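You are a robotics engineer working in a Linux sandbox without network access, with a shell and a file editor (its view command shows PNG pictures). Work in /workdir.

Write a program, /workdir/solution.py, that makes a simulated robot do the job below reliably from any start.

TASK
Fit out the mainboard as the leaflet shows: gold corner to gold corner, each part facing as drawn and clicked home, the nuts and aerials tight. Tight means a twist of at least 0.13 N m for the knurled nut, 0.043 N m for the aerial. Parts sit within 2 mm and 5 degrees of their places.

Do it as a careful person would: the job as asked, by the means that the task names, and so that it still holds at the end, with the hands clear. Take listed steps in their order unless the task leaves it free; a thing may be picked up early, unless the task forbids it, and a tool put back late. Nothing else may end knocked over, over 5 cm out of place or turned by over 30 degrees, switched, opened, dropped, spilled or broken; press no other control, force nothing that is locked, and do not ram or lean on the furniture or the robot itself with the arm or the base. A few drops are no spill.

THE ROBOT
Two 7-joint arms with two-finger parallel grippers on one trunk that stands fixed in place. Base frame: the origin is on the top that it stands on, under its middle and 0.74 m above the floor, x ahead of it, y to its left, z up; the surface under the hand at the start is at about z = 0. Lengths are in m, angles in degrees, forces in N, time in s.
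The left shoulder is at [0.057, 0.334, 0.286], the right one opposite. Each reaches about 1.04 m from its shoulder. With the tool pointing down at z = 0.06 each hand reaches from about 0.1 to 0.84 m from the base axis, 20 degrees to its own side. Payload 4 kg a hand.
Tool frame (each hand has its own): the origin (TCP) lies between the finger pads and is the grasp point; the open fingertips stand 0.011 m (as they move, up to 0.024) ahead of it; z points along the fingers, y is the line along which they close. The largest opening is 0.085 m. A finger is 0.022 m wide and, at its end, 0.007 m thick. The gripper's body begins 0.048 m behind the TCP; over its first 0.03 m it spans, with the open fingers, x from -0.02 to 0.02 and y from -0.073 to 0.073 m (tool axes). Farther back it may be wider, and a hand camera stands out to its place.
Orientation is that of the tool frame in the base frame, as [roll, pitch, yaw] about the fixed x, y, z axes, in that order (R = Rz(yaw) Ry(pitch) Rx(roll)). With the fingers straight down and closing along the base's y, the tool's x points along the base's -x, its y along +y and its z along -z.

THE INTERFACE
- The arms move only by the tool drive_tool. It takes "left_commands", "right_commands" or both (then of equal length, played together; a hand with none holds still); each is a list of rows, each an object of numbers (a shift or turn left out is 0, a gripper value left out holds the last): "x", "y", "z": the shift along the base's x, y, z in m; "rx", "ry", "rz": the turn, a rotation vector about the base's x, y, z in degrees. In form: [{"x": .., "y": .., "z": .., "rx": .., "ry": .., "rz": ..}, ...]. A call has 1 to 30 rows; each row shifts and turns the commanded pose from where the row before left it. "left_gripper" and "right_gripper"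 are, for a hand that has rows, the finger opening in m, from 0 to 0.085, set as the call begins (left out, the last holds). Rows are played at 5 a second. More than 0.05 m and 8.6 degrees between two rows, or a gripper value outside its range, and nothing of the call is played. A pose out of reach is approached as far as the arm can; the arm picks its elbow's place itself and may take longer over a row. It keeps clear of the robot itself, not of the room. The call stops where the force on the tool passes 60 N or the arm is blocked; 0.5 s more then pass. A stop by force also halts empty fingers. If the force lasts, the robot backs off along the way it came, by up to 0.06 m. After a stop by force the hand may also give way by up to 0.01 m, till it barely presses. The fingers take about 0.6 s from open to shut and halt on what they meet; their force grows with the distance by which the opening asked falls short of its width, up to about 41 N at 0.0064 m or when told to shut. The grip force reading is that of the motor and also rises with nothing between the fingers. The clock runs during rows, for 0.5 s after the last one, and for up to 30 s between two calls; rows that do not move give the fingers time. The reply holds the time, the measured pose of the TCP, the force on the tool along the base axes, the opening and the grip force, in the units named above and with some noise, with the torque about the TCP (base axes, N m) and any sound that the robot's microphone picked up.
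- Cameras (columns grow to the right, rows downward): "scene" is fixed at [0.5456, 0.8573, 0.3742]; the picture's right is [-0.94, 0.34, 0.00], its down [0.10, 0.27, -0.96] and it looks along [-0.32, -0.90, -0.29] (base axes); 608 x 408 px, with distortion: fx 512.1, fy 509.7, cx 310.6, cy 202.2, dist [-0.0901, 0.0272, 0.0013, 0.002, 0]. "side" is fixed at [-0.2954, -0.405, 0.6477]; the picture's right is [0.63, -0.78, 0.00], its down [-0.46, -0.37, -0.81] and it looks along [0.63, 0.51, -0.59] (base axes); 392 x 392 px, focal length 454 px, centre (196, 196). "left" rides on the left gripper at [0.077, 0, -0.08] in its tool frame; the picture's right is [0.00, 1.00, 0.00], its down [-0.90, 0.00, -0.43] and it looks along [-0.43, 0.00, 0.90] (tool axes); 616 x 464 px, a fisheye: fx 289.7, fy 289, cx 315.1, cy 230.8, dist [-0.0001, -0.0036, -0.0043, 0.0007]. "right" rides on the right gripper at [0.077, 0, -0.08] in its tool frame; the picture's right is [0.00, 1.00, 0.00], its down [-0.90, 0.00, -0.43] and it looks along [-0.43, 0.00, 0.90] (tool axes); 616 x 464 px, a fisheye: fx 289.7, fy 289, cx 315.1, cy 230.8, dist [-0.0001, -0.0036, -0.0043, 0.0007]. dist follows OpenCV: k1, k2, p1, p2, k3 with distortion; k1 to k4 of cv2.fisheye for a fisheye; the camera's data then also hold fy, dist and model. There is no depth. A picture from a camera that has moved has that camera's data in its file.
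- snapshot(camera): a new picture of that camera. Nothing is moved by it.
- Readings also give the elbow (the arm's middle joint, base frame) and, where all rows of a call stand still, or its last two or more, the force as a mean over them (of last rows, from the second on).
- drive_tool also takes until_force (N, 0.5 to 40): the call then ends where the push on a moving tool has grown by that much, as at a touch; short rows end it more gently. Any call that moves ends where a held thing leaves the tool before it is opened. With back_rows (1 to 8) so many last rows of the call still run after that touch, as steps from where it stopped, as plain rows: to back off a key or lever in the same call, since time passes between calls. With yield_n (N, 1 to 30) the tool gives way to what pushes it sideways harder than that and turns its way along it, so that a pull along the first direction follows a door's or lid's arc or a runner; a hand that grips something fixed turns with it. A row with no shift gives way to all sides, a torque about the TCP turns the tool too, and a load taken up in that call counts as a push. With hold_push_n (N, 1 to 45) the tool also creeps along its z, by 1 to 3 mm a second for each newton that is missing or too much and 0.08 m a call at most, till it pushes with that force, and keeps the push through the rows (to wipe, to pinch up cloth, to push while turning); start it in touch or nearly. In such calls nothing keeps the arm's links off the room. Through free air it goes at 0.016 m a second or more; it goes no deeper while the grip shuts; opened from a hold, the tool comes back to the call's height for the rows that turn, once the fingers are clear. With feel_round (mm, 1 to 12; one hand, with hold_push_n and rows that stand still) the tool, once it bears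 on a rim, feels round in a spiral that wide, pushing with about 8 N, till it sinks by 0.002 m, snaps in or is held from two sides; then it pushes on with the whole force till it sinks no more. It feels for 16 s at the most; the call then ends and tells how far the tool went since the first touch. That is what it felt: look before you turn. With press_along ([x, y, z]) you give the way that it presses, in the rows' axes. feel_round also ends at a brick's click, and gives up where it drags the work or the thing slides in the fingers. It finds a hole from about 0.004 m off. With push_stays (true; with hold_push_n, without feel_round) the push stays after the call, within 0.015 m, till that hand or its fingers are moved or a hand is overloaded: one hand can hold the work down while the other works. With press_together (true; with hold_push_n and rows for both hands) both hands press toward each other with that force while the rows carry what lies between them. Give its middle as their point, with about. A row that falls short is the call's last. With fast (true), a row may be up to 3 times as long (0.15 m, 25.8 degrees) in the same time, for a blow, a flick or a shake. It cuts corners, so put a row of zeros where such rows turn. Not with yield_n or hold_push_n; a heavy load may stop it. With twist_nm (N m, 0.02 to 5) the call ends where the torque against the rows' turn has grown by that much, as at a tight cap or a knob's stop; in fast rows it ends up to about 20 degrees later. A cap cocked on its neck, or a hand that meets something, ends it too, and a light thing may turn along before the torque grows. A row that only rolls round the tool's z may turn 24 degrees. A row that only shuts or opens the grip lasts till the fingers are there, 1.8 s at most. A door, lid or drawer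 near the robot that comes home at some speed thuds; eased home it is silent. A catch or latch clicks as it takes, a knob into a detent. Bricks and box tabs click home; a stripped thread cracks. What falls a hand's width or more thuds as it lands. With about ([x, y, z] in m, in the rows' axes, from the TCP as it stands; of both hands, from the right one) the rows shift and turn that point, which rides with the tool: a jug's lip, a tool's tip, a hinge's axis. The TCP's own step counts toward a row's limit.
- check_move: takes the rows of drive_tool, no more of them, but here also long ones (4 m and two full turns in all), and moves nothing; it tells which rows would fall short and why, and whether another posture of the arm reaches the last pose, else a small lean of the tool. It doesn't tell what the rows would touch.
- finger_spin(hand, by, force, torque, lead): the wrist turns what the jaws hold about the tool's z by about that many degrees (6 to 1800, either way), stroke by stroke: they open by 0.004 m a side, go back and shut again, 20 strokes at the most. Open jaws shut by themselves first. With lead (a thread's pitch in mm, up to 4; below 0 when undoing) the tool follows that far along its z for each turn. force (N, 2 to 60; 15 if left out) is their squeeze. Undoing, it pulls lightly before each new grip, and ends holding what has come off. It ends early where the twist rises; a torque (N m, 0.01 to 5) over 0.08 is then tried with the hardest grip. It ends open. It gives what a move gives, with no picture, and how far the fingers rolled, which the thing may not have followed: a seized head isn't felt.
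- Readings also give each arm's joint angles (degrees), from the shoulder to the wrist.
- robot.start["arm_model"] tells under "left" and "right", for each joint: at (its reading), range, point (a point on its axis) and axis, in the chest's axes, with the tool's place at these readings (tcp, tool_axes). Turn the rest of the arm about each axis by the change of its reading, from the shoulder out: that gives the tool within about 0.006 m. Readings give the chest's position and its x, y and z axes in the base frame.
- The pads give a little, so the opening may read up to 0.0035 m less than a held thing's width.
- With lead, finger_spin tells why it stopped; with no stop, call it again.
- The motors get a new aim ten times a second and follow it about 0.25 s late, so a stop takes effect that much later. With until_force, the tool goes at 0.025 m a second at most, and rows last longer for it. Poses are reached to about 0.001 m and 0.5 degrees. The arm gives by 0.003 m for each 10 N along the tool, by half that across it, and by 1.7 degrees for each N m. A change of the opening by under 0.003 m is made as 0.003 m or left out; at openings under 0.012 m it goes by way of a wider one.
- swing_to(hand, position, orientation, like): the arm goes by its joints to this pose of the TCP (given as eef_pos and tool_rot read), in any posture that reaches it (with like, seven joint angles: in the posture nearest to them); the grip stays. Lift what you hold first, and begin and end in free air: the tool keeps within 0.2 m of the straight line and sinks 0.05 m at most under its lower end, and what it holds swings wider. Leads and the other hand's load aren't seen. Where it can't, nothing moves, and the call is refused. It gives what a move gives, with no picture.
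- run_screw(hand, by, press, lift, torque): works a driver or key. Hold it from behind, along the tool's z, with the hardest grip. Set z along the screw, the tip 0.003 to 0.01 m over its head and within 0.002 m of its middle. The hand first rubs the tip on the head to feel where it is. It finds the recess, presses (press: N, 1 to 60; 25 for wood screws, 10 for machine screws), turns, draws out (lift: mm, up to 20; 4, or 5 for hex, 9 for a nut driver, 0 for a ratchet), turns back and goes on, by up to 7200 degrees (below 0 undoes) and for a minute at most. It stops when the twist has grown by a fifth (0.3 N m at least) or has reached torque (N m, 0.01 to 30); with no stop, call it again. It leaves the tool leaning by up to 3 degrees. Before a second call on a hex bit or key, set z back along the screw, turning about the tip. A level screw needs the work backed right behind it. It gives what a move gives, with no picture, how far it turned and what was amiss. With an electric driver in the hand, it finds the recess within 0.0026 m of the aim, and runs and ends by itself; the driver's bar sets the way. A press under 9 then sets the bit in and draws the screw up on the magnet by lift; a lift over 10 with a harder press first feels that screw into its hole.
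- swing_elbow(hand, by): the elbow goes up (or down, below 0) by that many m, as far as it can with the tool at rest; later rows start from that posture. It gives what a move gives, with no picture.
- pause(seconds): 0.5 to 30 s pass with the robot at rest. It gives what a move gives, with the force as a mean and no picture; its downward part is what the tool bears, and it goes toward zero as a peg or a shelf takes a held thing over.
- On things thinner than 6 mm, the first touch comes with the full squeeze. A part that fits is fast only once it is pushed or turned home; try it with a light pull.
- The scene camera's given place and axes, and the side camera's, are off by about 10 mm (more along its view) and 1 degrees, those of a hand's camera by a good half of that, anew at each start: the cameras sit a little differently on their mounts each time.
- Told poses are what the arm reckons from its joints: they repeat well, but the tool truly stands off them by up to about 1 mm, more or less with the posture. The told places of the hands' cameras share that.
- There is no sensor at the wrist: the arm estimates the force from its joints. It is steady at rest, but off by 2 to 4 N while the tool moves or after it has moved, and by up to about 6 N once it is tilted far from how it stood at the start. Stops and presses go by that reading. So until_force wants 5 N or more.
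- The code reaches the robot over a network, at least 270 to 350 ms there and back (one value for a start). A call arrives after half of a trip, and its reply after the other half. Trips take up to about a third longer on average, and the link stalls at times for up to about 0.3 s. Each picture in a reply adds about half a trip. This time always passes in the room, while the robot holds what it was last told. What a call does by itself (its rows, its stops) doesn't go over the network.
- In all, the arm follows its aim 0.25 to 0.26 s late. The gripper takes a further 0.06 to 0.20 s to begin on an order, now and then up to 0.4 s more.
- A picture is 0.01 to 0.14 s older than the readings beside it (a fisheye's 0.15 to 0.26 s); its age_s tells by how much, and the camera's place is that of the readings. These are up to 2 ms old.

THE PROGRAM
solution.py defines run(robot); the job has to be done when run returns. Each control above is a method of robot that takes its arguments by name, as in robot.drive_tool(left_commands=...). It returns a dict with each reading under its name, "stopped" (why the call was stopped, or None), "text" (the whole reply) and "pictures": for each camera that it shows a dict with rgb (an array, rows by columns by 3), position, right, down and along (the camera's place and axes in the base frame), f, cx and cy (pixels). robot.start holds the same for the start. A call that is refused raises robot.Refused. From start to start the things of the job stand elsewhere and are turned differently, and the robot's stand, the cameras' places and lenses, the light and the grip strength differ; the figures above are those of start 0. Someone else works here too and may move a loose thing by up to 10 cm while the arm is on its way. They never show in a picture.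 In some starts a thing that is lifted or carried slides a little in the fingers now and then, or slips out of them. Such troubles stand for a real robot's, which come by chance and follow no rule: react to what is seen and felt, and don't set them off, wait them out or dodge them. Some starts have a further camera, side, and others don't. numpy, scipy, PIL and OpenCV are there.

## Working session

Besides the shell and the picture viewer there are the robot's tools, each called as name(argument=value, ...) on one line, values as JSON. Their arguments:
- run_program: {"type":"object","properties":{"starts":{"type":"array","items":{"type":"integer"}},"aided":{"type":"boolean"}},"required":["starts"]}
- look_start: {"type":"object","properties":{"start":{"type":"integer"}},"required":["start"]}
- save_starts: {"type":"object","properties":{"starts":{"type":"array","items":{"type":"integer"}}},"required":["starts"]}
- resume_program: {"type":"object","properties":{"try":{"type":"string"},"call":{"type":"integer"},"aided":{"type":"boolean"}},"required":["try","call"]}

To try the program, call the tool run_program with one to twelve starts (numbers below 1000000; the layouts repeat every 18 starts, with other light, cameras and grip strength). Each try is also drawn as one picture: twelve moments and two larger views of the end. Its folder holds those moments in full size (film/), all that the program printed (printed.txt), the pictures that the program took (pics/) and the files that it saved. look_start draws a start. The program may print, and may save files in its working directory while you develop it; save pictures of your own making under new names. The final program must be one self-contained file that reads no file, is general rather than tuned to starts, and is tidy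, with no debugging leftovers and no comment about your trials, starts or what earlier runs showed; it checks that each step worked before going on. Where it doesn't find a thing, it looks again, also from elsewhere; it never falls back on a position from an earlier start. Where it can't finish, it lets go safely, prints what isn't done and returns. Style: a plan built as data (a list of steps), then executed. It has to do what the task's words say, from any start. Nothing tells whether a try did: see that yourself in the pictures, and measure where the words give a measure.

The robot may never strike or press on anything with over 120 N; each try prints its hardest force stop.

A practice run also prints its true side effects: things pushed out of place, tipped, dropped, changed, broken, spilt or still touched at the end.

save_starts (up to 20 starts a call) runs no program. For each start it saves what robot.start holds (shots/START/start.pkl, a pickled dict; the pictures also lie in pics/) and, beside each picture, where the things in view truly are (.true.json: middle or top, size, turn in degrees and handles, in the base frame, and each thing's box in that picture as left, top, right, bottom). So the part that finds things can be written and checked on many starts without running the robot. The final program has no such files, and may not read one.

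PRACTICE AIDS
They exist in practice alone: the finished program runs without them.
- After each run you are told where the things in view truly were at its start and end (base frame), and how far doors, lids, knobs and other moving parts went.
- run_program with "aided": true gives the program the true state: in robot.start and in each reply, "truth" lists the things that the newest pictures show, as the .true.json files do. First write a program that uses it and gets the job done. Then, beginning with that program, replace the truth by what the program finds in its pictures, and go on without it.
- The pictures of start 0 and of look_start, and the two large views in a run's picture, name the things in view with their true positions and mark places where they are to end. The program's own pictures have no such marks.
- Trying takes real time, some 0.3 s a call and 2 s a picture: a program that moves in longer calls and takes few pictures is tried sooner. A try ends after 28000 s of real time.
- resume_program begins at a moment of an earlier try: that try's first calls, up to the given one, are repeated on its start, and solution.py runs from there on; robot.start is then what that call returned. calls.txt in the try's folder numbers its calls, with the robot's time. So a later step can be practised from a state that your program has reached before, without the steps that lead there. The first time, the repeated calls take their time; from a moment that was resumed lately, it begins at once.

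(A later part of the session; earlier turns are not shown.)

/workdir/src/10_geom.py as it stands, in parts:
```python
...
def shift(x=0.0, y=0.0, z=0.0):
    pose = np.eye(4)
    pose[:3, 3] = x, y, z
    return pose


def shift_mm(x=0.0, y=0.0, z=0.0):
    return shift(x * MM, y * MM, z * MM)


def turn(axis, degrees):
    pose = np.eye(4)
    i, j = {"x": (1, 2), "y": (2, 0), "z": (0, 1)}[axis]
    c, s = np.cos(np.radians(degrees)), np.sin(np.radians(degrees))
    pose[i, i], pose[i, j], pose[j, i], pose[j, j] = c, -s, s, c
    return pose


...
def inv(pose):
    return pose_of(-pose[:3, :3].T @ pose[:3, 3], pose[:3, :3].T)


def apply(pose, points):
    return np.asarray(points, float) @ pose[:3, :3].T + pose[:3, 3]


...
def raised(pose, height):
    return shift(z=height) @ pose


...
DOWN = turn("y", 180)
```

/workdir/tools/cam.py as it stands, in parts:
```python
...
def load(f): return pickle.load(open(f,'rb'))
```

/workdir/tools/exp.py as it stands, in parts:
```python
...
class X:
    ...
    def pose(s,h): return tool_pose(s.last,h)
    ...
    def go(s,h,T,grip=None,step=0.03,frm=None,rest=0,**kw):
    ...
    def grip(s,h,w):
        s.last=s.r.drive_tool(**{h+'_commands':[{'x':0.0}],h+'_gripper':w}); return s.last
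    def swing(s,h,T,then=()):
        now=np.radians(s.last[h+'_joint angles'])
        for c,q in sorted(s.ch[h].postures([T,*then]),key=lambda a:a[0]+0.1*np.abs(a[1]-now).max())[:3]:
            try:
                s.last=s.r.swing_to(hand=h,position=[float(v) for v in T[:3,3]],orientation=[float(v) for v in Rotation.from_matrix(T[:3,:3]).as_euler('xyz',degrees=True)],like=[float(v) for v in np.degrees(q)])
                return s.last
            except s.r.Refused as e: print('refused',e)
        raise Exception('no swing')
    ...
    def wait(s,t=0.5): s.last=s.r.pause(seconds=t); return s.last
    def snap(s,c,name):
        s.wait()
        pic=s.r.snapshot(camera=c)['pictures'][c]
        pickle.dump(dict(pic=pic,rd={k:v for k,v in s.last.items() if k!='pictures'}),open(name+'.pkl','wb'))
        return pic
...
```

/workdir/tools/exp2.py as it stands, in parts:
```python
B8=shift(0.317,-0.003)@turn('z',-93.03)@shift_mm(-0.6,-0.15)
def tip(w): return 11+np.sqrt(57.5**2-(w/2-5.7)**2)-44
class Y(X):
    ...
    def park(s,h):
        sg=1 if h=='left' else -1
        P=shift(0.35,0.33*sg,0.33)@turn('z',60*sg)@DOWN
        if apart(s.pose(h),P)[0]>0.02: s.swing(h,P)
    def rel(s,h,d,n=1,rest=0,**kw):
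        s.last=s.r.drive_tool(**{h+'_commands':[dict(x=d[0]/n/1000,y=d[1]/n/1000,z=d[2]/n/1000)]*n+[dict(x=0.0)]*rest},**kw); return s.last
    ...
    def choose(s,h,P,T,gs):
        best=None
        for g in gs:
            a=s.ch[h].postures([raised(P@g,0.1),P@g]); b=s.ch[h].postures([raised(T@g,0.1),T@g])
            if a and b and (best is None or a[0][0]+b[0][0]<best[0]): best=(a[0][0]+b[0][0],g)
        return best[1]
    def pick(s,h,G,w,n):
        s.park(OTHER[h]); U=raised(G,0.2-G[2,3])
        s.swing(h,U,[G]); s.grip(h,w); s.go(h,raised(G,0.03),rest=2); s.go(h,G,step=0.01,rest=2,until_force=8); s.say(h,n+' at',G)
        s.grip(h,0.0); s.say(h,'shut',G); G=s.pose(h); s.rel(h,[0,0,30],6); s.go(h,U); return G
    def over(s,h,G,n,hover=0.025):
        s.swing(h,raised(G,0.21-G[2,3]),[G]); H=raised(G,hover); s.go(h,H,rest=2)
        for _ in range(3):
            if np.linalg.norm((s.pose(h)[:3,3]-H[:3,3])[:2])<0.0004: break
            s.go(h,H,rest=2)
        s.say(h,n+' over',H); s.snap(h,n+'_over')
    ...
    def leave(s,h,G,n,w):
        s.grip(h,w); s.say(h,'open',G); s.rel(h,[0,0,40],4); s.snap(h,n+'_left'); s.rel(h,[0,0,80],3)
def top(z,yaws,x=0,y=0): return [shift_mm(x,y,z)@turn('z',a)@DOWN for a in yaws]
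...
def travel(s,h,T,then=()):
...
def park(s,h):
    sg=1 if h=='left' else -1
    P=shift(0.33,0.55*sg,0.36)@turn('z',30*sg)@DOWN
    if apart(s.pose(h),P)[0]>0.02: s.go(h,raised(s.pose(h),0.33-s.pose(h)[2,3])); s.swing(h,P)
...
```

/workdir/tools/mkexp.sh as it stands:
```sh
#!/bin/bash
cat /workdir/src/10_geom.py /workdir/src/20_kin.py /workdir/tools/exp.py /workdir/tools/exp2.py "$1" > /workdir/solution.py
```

```bash
cd /workdir; cat >> tools/exp2.py <<'E'
_p=print
def travel_quiet(s,h,T,then=()):
    globals()['print']=lambda *a,**k:None
    try: travel(s,h,T)
    finally: globals()['print']=_p
Y.swing=travel_quiet
def say(s,h,tag,ref=None):
    r=s.last; e=''
    if ref is not None: e=f"{((s.pose(h)[:3,3]-ref[:3,3])*1000).round(1)}"
    t=[l[:60] for l in r["text"].split("\n") if not l.startswith(("left_","right_","chest","clock","truth")) and "joints allow" not in l]
    print(tag,e,'Fz',r[h+'_contact_force'][2],'w',r[h+'_gripper_width'],r[h+'_finger_force'],'|'.join(t))
Y.say=say
E
cat > tmp/e5.py <<'E'
def run(robot):
    x=Y(robot); h='right'
    def cpu():
        t=[t for t in robot.snapshot(camera=h)['truth'] if t['name']=='processor'][0]; return t
    x.park('left'); x.swing(h,shift(.468,-.081,.12)@turn('z',90)@DOWN)
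    for mode,w in (('touch',.0325),('touch',0.0),(2.5,.0325),(3.0,.0325)):
        t=cpu(); P=shift(*t['centre'][:2],.018)@turn('z',t['yaw']); G=P@top(tip(35),(180,))[0]
        x.grip(h,.06); x.grip(h,.0375 if mode=='touch' else .05); x.go(h,raised(G,.012),rest=2); x.go(h,raised(G,.012),rest=2)
        if mode=='touch': x.rel(h,[0,0,-13],8,until_force=5)
        else: x.go(h,raised(G,mode/1000),step=.003)
        x.say(h,f'{mode} {w}',G); x.grip(h,w); x.say(h,'shut',G); x.wait(2); x.say(h,'wait',G); G1=x.pose(h)
        x.rel(h,[0,0,30],4); x.rel(h,[0,0,30],2);x.rel(h,[0,0,-30],2); x.wait(5); t=cpu(); x.say(h,f"up {apply(inv(x.pose(h)),t['centre'])*1000} {t['tilt']}",G)
        if mode==3.0 and x.last[h+'_gripper_width']>.03: break
        x.go(h,G1,step=.004,until_force=6); x.grip(h,.05); x.rel(h,[0,0,60],2)
    T=B8@shift_mm(-62,16,22)@top(tip(35),(180,))[0]
    x.rel(h,[0,0,130],4); x.over(h,T,'cpu',.015); x.rel(h,[0,0,-19],12,until_force=6); x.say(h,'touch',T); x.grip(h,.05); x.rel(h,[0,0,20],2); x.snap(h,'cpu_in')
    x.grip(h,0.0); x.rel(h,[0,0,-24],12,until_force=6); x.say(h,'on',T); x.rel(h,[0,0,0],15,hold_push_n=32); x.say(h,'press',T); x.rel(h,[0,0,50],3)
E
tools/mkexp.sh tmp/e5.py
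```

```text
(no output)
```

run_program(starts=[8], aided=true)

```text
start 8: the program ran to its end; ended at 154 s after 85 calls; force stops 0; side effects: none; picture: runs/015_start8/film.png
truly, at the start (base frame, m): mainboard test stand middle [0.317, -0.003, 0.021], turned -93.0 degrees; processor middle [0.468, -0.081, 0.021], turned -90.0 degrees; heat sink middle [0.391, -0.252, 0.019], turned -5.0 degrees; memory module middle [0.293, 0.174, 0.023], turned -90.0 degrees; memory module middle [0.293, 0.216, 0.023], turned -90.0 degrees; graphics card middle [0.462, 0.023, 0.04], turned -90.0 degrees; power module middle [0.411, 0.343, 0.005], turned 158.0 degrees; solid-state drive middle [0.273, 0.26, 0.056], turned -90.0 degrees; boot stick middle [0.359, 0.258, 0.027], turned -90.0 degrees; small fan middle [0.121, -0.05, 0.008], turned -122.0 degrees; knurled nut middle [0.297, -0.18, 0.01], turned 60.0 degrees; aerial middle [0.443, 0.22, 0.041], turned -90.0 degrees; knurled nut middle [0.117, -0.172, 0.01], turned -152.0 degrees; aerial middle [0.418, 0.264, 0.041], turned -90.0 degrees; mainboard leaflet middle [0.615, -0.023, 0.133], turned -91.0 degrees; display module middle [0.426, 0.43, 0.007], turned -90.0 degrees
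truly, at the end (base frame, m): mainboard test stand middle [0.317, -0.003, 0.021], turned -93.0 degrees; processor middle [0.47, -0.079, 0.021], turned -89.0 degrees; heat sink middle [0.391, -0.252, 0.019], turned -5.0 degrees; memory module middle [0.293, 0.174, 0.023], turned -90.0 degrees; memory module middle [0.293, 0.216, 0.023], turned -90.0 degrees; graphics card middle [0.462, 0.023, 0.04], turned -90.0 degrees; power module middle [0.411, 0.343, 0.005], turned 158.0 degrees; solid-state drive middle [0.273, 0.26, 0.056], turned -90.0 degrees; boot stick middle [0.359, 0.258, 0.027], turned -90.0 degrees; small fan middle [0.121, -0.05, 0.008], turned -122.0 degrees; knurled nut middle [0.297, -0.18, 0.01], turned 60.0 degrees; aerial middle [0.443, 0.22, 0.041], turned -90.0 degrees; knurled nut middle [0.117, -0.172, 0.01], turned -152.0 degrees; aerial middle [0.418, 0.264, 0.041], turned -90.0 degrees; mainboard leaflet middle [0.615, -0.023, 0.133], turned -91.0 degrees; lid catch middle [0.236, 0.355, 0.009], turned -90.0 degrees
touch 0.0325 [0.3 0.5 0.9] Fz 2.6 w 0.0373 0.9 
shut [0.8 0.6 1.5] Fz 4.7 w 0.0347 16.8 
wait [0.7 0.7 1.5] Fz 4.9 w 0.0347 16.8 
up [ 0.46  0.1  21.7 ] 0 [ 0.1  0.5 29.4] Fz -0.3 w 0.0347 16.6 
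touch 0.0 [1.  0.3 0.9] Fz 4.6 w 0.0373 1.0 
shut [1.  0.5 1.6] Fz 5.0 w 0.0353 41.8 
wait [0.8 0.5 1.6] Fz 5.1 w 0.0353 41.5 
up [ 0.11  0.38 22.6 ] 0 [ 0.3  0.  29.3] Fz -0.9 w 0.0353 42.1 
2.5 0.0325 [ 0.1 -0.4  2.1] Fz 0.6 w 0.0495 0.0 
shut [ 0.1 -0.1  2.4] Fz 0.8 w 0.0353 20.4 
wait [ 0.1 -0.1  2.4] Fz 0.8 w 0.0353 20.0 
up [-0.05  0.08 22.5 ] 0 [ 0.2 -0.2 32.2] Fz 0.8 w 0.0353 20.8 
3.0 0.0325 [-0.4 -0.4  3.2] Fz 0.4 w 0.0502 0.1 
shut [-0.1  0.1  5.2] Fz 2.2 w 0.0323 0.9 
wait [0.  0.  5.2] Fz 2.1 w 0.0323 0.9 
up [ 0.03 -1.99 54.19] 0 [-0.8 -0.1 33.9] Fz 1.0 w 0.032 0.1 
cpu over [0.2 0.1 0.6] Fz -0.5 w 0.032 0.0 
touch [ 0.6 -0.2  2.8] Fz 0.4 w 0.032 0.1 stopped in row 11 (right hand): the force on the tool change
on [-0.  -0.4  0.7] Fz 1.8 w 0.0 34.5 stopped in row 12 (right hand): the force on the tool change
press [ 0.1 -0.4  0.6] Fz 30.7 w 0.0 32.7
```

```bash
cd /workdir; sed -i 's/t=\[l\[:60\] for l in/t=[l[:150].replace("the force on the tool changed by as much as was asked; the commanded pose now lies on the row","UF") for l in/' tools/exp2.py; cat > tmp/e6.py <<'E'
def feel(x,h,G,n,off,f,hv=20,r=4):
    x.over(h,shift_mm(*off)@G,n,hv/1000); x.rel(h,[0,0,-hv-3],12,until_force=6); x.say(h,'touch',G)
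    x.rel(h,[0,0,0],5,hold_push_n=f,feel_round=r); x.say(h,f'feel {x.last["clock"]}',G)
    x.rel(h,[0,0,0],8,hold_push_n=f); x.say(h,'push',G)
def run(robot):
    x=Y(robot); h='right'
    x.park('left'); x.swing(h,shift(.468,-.081,.12)@turn('z',90)@DOWN)
    P=shift(.468,-.081,.018)@turn('z',-90); G=P@top(tip(35),(180,))[0]
    x.grip(h,.0375); x.go(h,raised(G,.012),rest=2); x.go(h,raised(G,.012),rest=2); x.rel(h,[0,0,-13],8,until_force=5); x.grip(h,.032); x.say(h,'shut',G)
    T=B8@shift_mm(-62,16,22)@top(tip(35)+1.5,(180,))[0]
    x.rel(h,[0,0,130],4); feel(x,h,T,'cpu',(1.8,1.0),8); x.grip(h,.05); x.rel(h,[0,0,20],2); x.snap(h,'cpu_in')
    x.grip(h,0.0); x.rel(h,[0,0,-24],12,until_force=6); x.say(h,'on',T); x.rel(h,[0,0,0],15,hold_push_n=32); x.say(h,'press',T); x.rel(h,[0,0,150],5)
    jobs=[('sink','right',shift(.391,-.252,0)@turn('z',-5),B8@shift_mm(-62,16,28),top(37,(90,-90)),.072,30,12),
          ('fan','right',shift(.121,-.050,0)@turn('z',-122),B8@shift_mm(-62,16,60),top(26,(0,90,180,-90)),.068,25,20),
          ('mem','left',shift(.293,.174,.006)@turn('z',-90),B8@shift_mm(0,12,20),top(43,(90,-90)),.022,25,30),
          ('usb','left',shift(.359,.258,.006)@turn('z',-90),B8@shift_mm(110,-55,22),top(52,(90,-90)),.032,25,25),
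          ('aer','left',shift(.443,.22,.006),B8@shift_mm(-114,62,37),top(74,(0,180)),.03,25,8)]
    for n,h,P,T,gs,w,hv,f in jobs:
        g=x.choose(h,P,T,gs); s=x.say; x.say=lambda *a:None; x.pick(h,P@g,w,n); x.say=s
        feel(x,h,T@g,n,(1.5,-2.0),f,hv); x.leave(h,T@g,n,w)
E
tools/mkexp.sh tmp/e6.py
```

```text
(no output)
```

run_program(starts=[8])

```text
start 8: the program ran to its end; ended at 306 s after 146 calls; force stops 0; side effects: none; picture: runs/016_start8/film.png
truly, at the start (base frame, m): mainboard test stand middle [0.317, -0.003, 0.021], turned -93.0 degrees; processor middle [0.468, -0.081, 0.021], turned -90.0 degrees; heat sink middle [0.391, -0.252, 0.019], turned -5.0 degrees; memory module middle [0.293, 0.174, 0.023], turned -90.0 degrees; memory module middle [0.293, 0.216, 0.023], turned -90.0 degrees; graphics card middle [0.462, 0.023, 0.04], turned -90.0 degrees; power module middle [0.411, 0.343, 0.005], turned 158.0 degrees; solid-state drive middle [0.273, 0.26, 0.056], turned -90.0 degrees; boot stick middle [0.359, 0.258, 0.027], turned -90.0 degrees; small fan middle [0.121, -0.05, 0.008], turned -122.0 degrees; knurled nut middle [0.297, -0.18, 0.01], turned 60.0 degrees; aerial middle [0.443, 0.22, 0.041], turned -90.0 degrees; knurled nut middle [0.117, -0.172, 0.01], turned -152.0 degrees; aerial middle [0.418, 0.264, 0.041], turned -90.0 degrees; mainboard leaflet middle [0.615, -0.023, 0.133], turned -91.0 degrees; display module middle [0.426, 0.43, 0.007], turned -90.0 degrees
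truly, at the end (base frame, m): mainboard test stand middle [0.317, -0.002, 0.021], turned -93.0 degrees; processor middle [0.336, 0.059, 0.025], turned -93.0 degrees; heat sink middle [0.337, 0.06, 0.047], turned -93.0 degrees; memory module middle [0.329, -0.003, 0.037], turned -93.0 degrees; memory module middle [0.293, 0.216, 0.023], turned -90.0 degrees; graphics card middle [0.462, 0.023, 0.04], turned -90.0 degrees; power module middle [0.411, 0.343, 0.005], turned 158.0 degrees; solid-state drive middle [0.273, 0.26, 0.056], turned -90.0 degrees; boot stick middle [0.243, -0.076, 0.022], turned -27.0 degrees; small fan middle [0.173, 0.01, 0.008], turned -116.0 degrees; knurled nut middle [0.297, -0.18, 0.01], turned 60.0 degrees; aerial middle [0.385, 0.109, 0.071], turned 177.0 degrees; knurled nut middle [0.117, -0.172, 0.01], turned -152.0 degrees; aerial middle [0.418, 0.264, 0.041], turned -90.0 degrees; mainboard leaflet middle [0.615, -0.023, 0.133], turned -91.0 degrees; timer knob middle [0.298, 0.377, 0.007], turned -90.0 degrees
el 96.7 [-0.  -1.   0.2] Fz 1.4 w 0.0541 42.3 the right tool went since the first touch: [-0.0018, 0.0, 0.0]|stopped in row 5 (right hand): it sank and bears again, or is held from two sides; the commanded pose is now the measured one
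push [ 0.6 -0.4  0.4] Fz 9.3 w 0.0541 42.6 
open [ 0.4 -0.4  0.3] Fz -1.0 w 0.0719 0.1 
fan over [0.4 0.1 0.7] Fz -0.1 w 0.0 34.9 
touch [ 1.2 -1.7 -2.2] Fz -0.5 w 0.0 34.3 
feel 154.2 [-0.2 -0.6 -2.2] Fz 7.0 w 0.0 33.3 the right tool went since the first touch: [-0.0015, 0.0011, 0.0]
push [ 0.1 -0.4 -2.3] Fz 19.6 w 0.0 32.2 
open [ 0.3 -0.5 -2.2] Fz -0.9 w 0.0683 0.1 
mem over [ 0.2 -0.3 -0.9] Fz 0.2 w 0.0073 42.9 
touch [ 0.9 -1.4  4.7] Fz 0.4 w 0.0073 42.7 stopped in row 11 (left hand): UF's line, as far along as t
feel 211.1 [-0.5 -0.2  0. ] Fz -0.4 w 0.0073 43.2 the left tool went since the first touch: [-0.0016, 0.0013, -0.0047]|heard: snap|stopped in row 5 (left hand): it sank and bears again, or is held from two sides; the commanded pose is now the measured one
push [-0.5 -0.2  0. ] Fz 29.8 w 0.0073 42.5 
open [-0.6 -0.2 -0.1] Fz 0.0 w 0.0221 0.0 
usb over [ 21.2  77.1 108.9] Fz -0.4 w 0.0168 42.9 left hand out of reach, approached as far as the arm can: row 1 (row 1: the arm would meet the robot's body; short by 0.027 m and 0.0 degrees)
touch [ 22.9  75.2 121.3] Fz -1.6 w 0.0168 42.5 
feel 253.1 [22.9 74.9 96.3] Fz -0.1 w 0.0168 42.9 left hand out of reach, approached as far as the arm can: row 1, 4, 5 (row 1: the arm would meet the robot's body; short by 0.0 m and 0.0 degrees)|stops so far: 1|stopped in row 5 (left hand): the arm was blocked (arm near the robot's body); the commanded pose is now the measured one
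push [23.1 74.8 87. ] Fz 1.6 w 0.0168 42.7 left hand out of reach, approached as far as the arm can: row 2 (row 2: the arm would meet the robot's body; short by 0.0 m and 0.0 degrees)|stops so far: 1
open [22.9 74.8 86.7] Fz 2.0 w 0.0317 0.0 stops so far: 1
aer over [-0.3 -0.2  0.4] Fz -1.0 w 0.0119 42.9 stops so far: 1
touch [ 1.3 -2.5  4.6] Fz 1.4 w 0.0119 42.8 stops so far: 1|stopped in row 11 (left hand): UF's line, as far along as t
feel 296.1 [-0.1  0.9 -1.2] Fz 0.5 w 0.0119 43.1 the left tool went since the first touch: [-0.0016, 0.0034, -0.0057]|stops so far: 1|stopped in row 5 (left hand): it sank and bears again, or is held from two sides; the commanded pose is now the measured one
push [-0.   0.9 -1.2] Fz 7.4 w 0.0119 42.3 stops so far: 1
open [-0.1  0.9 -1.3] Fz -0.3 w 0.0304 0.1 stops so far: 1
```

```bash
cd /workdir; head -22 runs/016_start8/printed.txt
```

```text
shut [0.7 0.2 1.6] Fz 4.2 w 0.0353 17.2 
cpu over [ 0.1 -0.3 -0.3] Fz 2.2 w 0.0353 20.3 
touch [1.4 1.  1.9] Fz 1.0 w 0.0353 21.1 stopped in row 12 (right hand): UF's line, as far along as 
feel 41.2 [ 0.7 -1.   1.4] Fz 3.3 w 0.0353 19.8 the right tool went since the first touch: [-0.0008, -0.002, -0.0005]|stopped in row 5 (right hand): it sank and bears again, or is held from two sides; the commanded pose is now the measured one
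push [ 0.7 -0.9  1.3] Fz 7.3 w 0.0353 20.4 
on [ 0.7 -0.8  4.8] Fz 2.4 w 0.0 33.2 stopped in row 9 (right hand): UF's line, as far along as t
press [ 0.8 -0.1  4. ] Fz 32.3 w 0.0 32.4 
sink over [-0.   0.  -0.1] Fz -0.4 w 0.0541 43.1 
touch [ 2.  -1.3  0.4] Fz 1.7 w 0.0541 43.2 stopped in row 12 (right hand): UF's line, as far along as 
feel 96.7 [-0.  -1.   0.2] Fz 1.4 w 0.0541 42.3 the right tool went since the first touch: [-0.0018, 0.0, 0.0]|stopped in row 5 (right hand): it sank and bears again, or is held from two sides; the commanded pose is now the measured one
push [ 0.6 -0.4  0.4] Fz 9.3 w 0.0541 42.6 
open [ 0.4 -0.4  0.3] Fz -1.0 w 0.0719 0.1 
fan over [0.4 0.1 0.7] Fz -0.1 w 0.0 34.9 
touch [ 1.2 -1.7 -2.2] Fz -0.5 w 0.0 34.3 
feel 154.2 [-0.2 -0.6 -2.2] Fz 7.0 w 0.0 33.3 the right tool went since the first touch: [-0.0015, 0.0011, 0.0]
push [ 0.1 -0.4 -2.3] Fz 19.6 w 0.0 32.2 
open [ 0.3 -0.5 -2.2] Fz -0.9 w 0.0683 0.1 
mem over [ 0.2 -0.3 -0.9] Fz 0.2 w 0.0073 42.9 
touch [ 0.9 -1.4  4.7] Fz 0.4 w 0.0073 42.7 stopped in row 11 (left hand): UF's line, as far along as t
feel 211.1 [-0.5 -0.2  0. ] Fz -0.4 w 0.0073 43.2 the left tool went since the first touch: [-0.0016, 0.0013, -0.0047]|heard: snap|stopped in row 5 (left hand): it sank and bears again, or is held from two sides; the commanded pose is now the measured one
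push [-0.5 -0.2  0. ] Fz 29.8 w 0.0073 42.5 
open [-0.6 -0.2 -0.1] Fz 0.0 w 0.0221 0.0 
```

```bash
cd /workdir; python3 - <<'E'
import pickle,glob,numpy as np,cv2
np.set_printoptions(precision=2,suppress=True,linewidth=190)
for s in (0,1,2,3,5,6,9,12):
    out={}
    for f in sorted(glob.glob(f'runs/014_start{s}/*.pkl')):
        d=pickle.load(open(f,'rb')); im=d['pic']['rgb'].astype(float)
        L=np.log(im[20:380:3,60:560:3].reshape(-1,3)+4); a=L[:,0]-L[:,1]; b=L[:,1]-L[:,2]; l=L.mean(1)
        m=np.array([0.22,0.3])
        for sg in (0.2,0.12,0.06,0.04,0.04):
            w=np.exp(-((a-m[0])**2+(b-m[1])**2)/2/sg**2)*(l>4); m=np.array([w@a,w@b])/w.sum()
        g=np.log(im[440:460,270:360].reshape(-1,3).mean(0)+4)
        out.setdefault(d['hand'],[]).append([*m,np.exp(w@l/w.sum()),g[0]-g[1],g[1]-g[2],np.exp(g.mean()),im[30:380,60:560].mean(),im[:10,:10].mean(),im[:10,:10].std()])
    for h,v in out.items(): print(s,h,np.mean(v,0),np.std(v,0))
E
```

```text
0 left [  0.15   0.3  130.72   0.08   0.18  68.42 104.79   0.39   0.62] [ 0.01  0.03 14.55  0.04  0.08 19.86 11.1   0.07  0.05]
0 right [  0.16   0.3  124.37   0.05   0.12  31.49  95.01   0.97   1.38] [ 0.01  0.01 17.4   0.02  0.02  3.94 11.57  0.25  0.19]
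1 left [  0.1    0.29 152.77  -0.02   0.11  39.04 124.48   0.51   0.8 ] [ 0.01  0.01 17.53  0.02  0.03  4.48 10.04  0.12  0.11]
1 right [  0.12   0.24 169.35   0.04   0.12  32.48 117.16   0.81   1.2 ] [0.   0.01 5.71 0.02 0.02 4.45 8.13 0.18 0.14]
2 left [  0.13   0.26 122.85   0.02   0.1   25.17  98.32   0.93   1.33] [ 0.02  0.03 16.73  0.03  0.03  3.96 12.08  0.22  0.18]
2 right [  0.14   0.24 139.58   0.04   0.07  33.22 116.03   0.54   0.85] [ 0.01  0.01 13.3   0.03  0.04  2.66 11.87  0.11  0.09]
3 left [  0.17   0.29 145.12   0.11   0.19  50.16 118.99   0.88   1.33] [ 0.01  0.01 16.41  0.04  0.06 15.74 13.57  0.22  0.2 ]
3 right [  0.14   0.27 137.24   0.08   0.15  23.72 101.78   0.49   0.77] [0.   0.01 5.23 0.02 0.01 1.14 9.98 0.16 0.1 ]
5 left [  0.14   0.27 157.98   0.06   0.13  96.35 133.03   0.63   0.93] [ 0.01  0.02 20.27  0.04  0.09 52.71  8.05  0.18  0.15]
5 right [  0.17   0.28 144.34   0.09   0.14  29.9  109.61   0.19   0.41] [ 0.01  0.02 19.59  0.05  0.05  6.41 12.03  0.06  0.06]
6 left [  0.18   0.29 124.2    0.13   0.18  31.61 100.16   0.71   1.09] [ 0.04  0.06 16.37  0.03  0.05  5.41  9.77  0.16  0.14]
6 right [  0.18   0.32 113.79   0.12   0.19  82.22  93.8    0.41   0.64] [ 0.01  0.01 15.75  0.04  0.07 49.86 13.73  0.09  0.07]
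9 left [  0.12   0.28 124.07   0.03   0.13  25.54  98.03   0.49   0.78] [ 0.01  0.01 12.08  0.03  0.04  2.81  7.95  0.1   0.09]
9 right [  0.11   0.27 122.43   0.01   0.1   25.23  97.44   0.47   0.75] [ 0.01  0.01 13.94  0.02  0.03  2.91  9.69  0.09  0.08]
12 left [  0.17   0.32 129.52   0.08   0.17  33.39 104.49   0.64   0.96] [ 0.01  0.02 15.58  0.04  0.06  4.41 10.57  0.21  0.17]
12 right [  0.12   0.21 123.17   0.1    0.15  23.81 100.86   0.28   0.5 ] [ 0.02  0.03 14.14  0.02  0.03  2.49 14.57  0.05  0.05]
```

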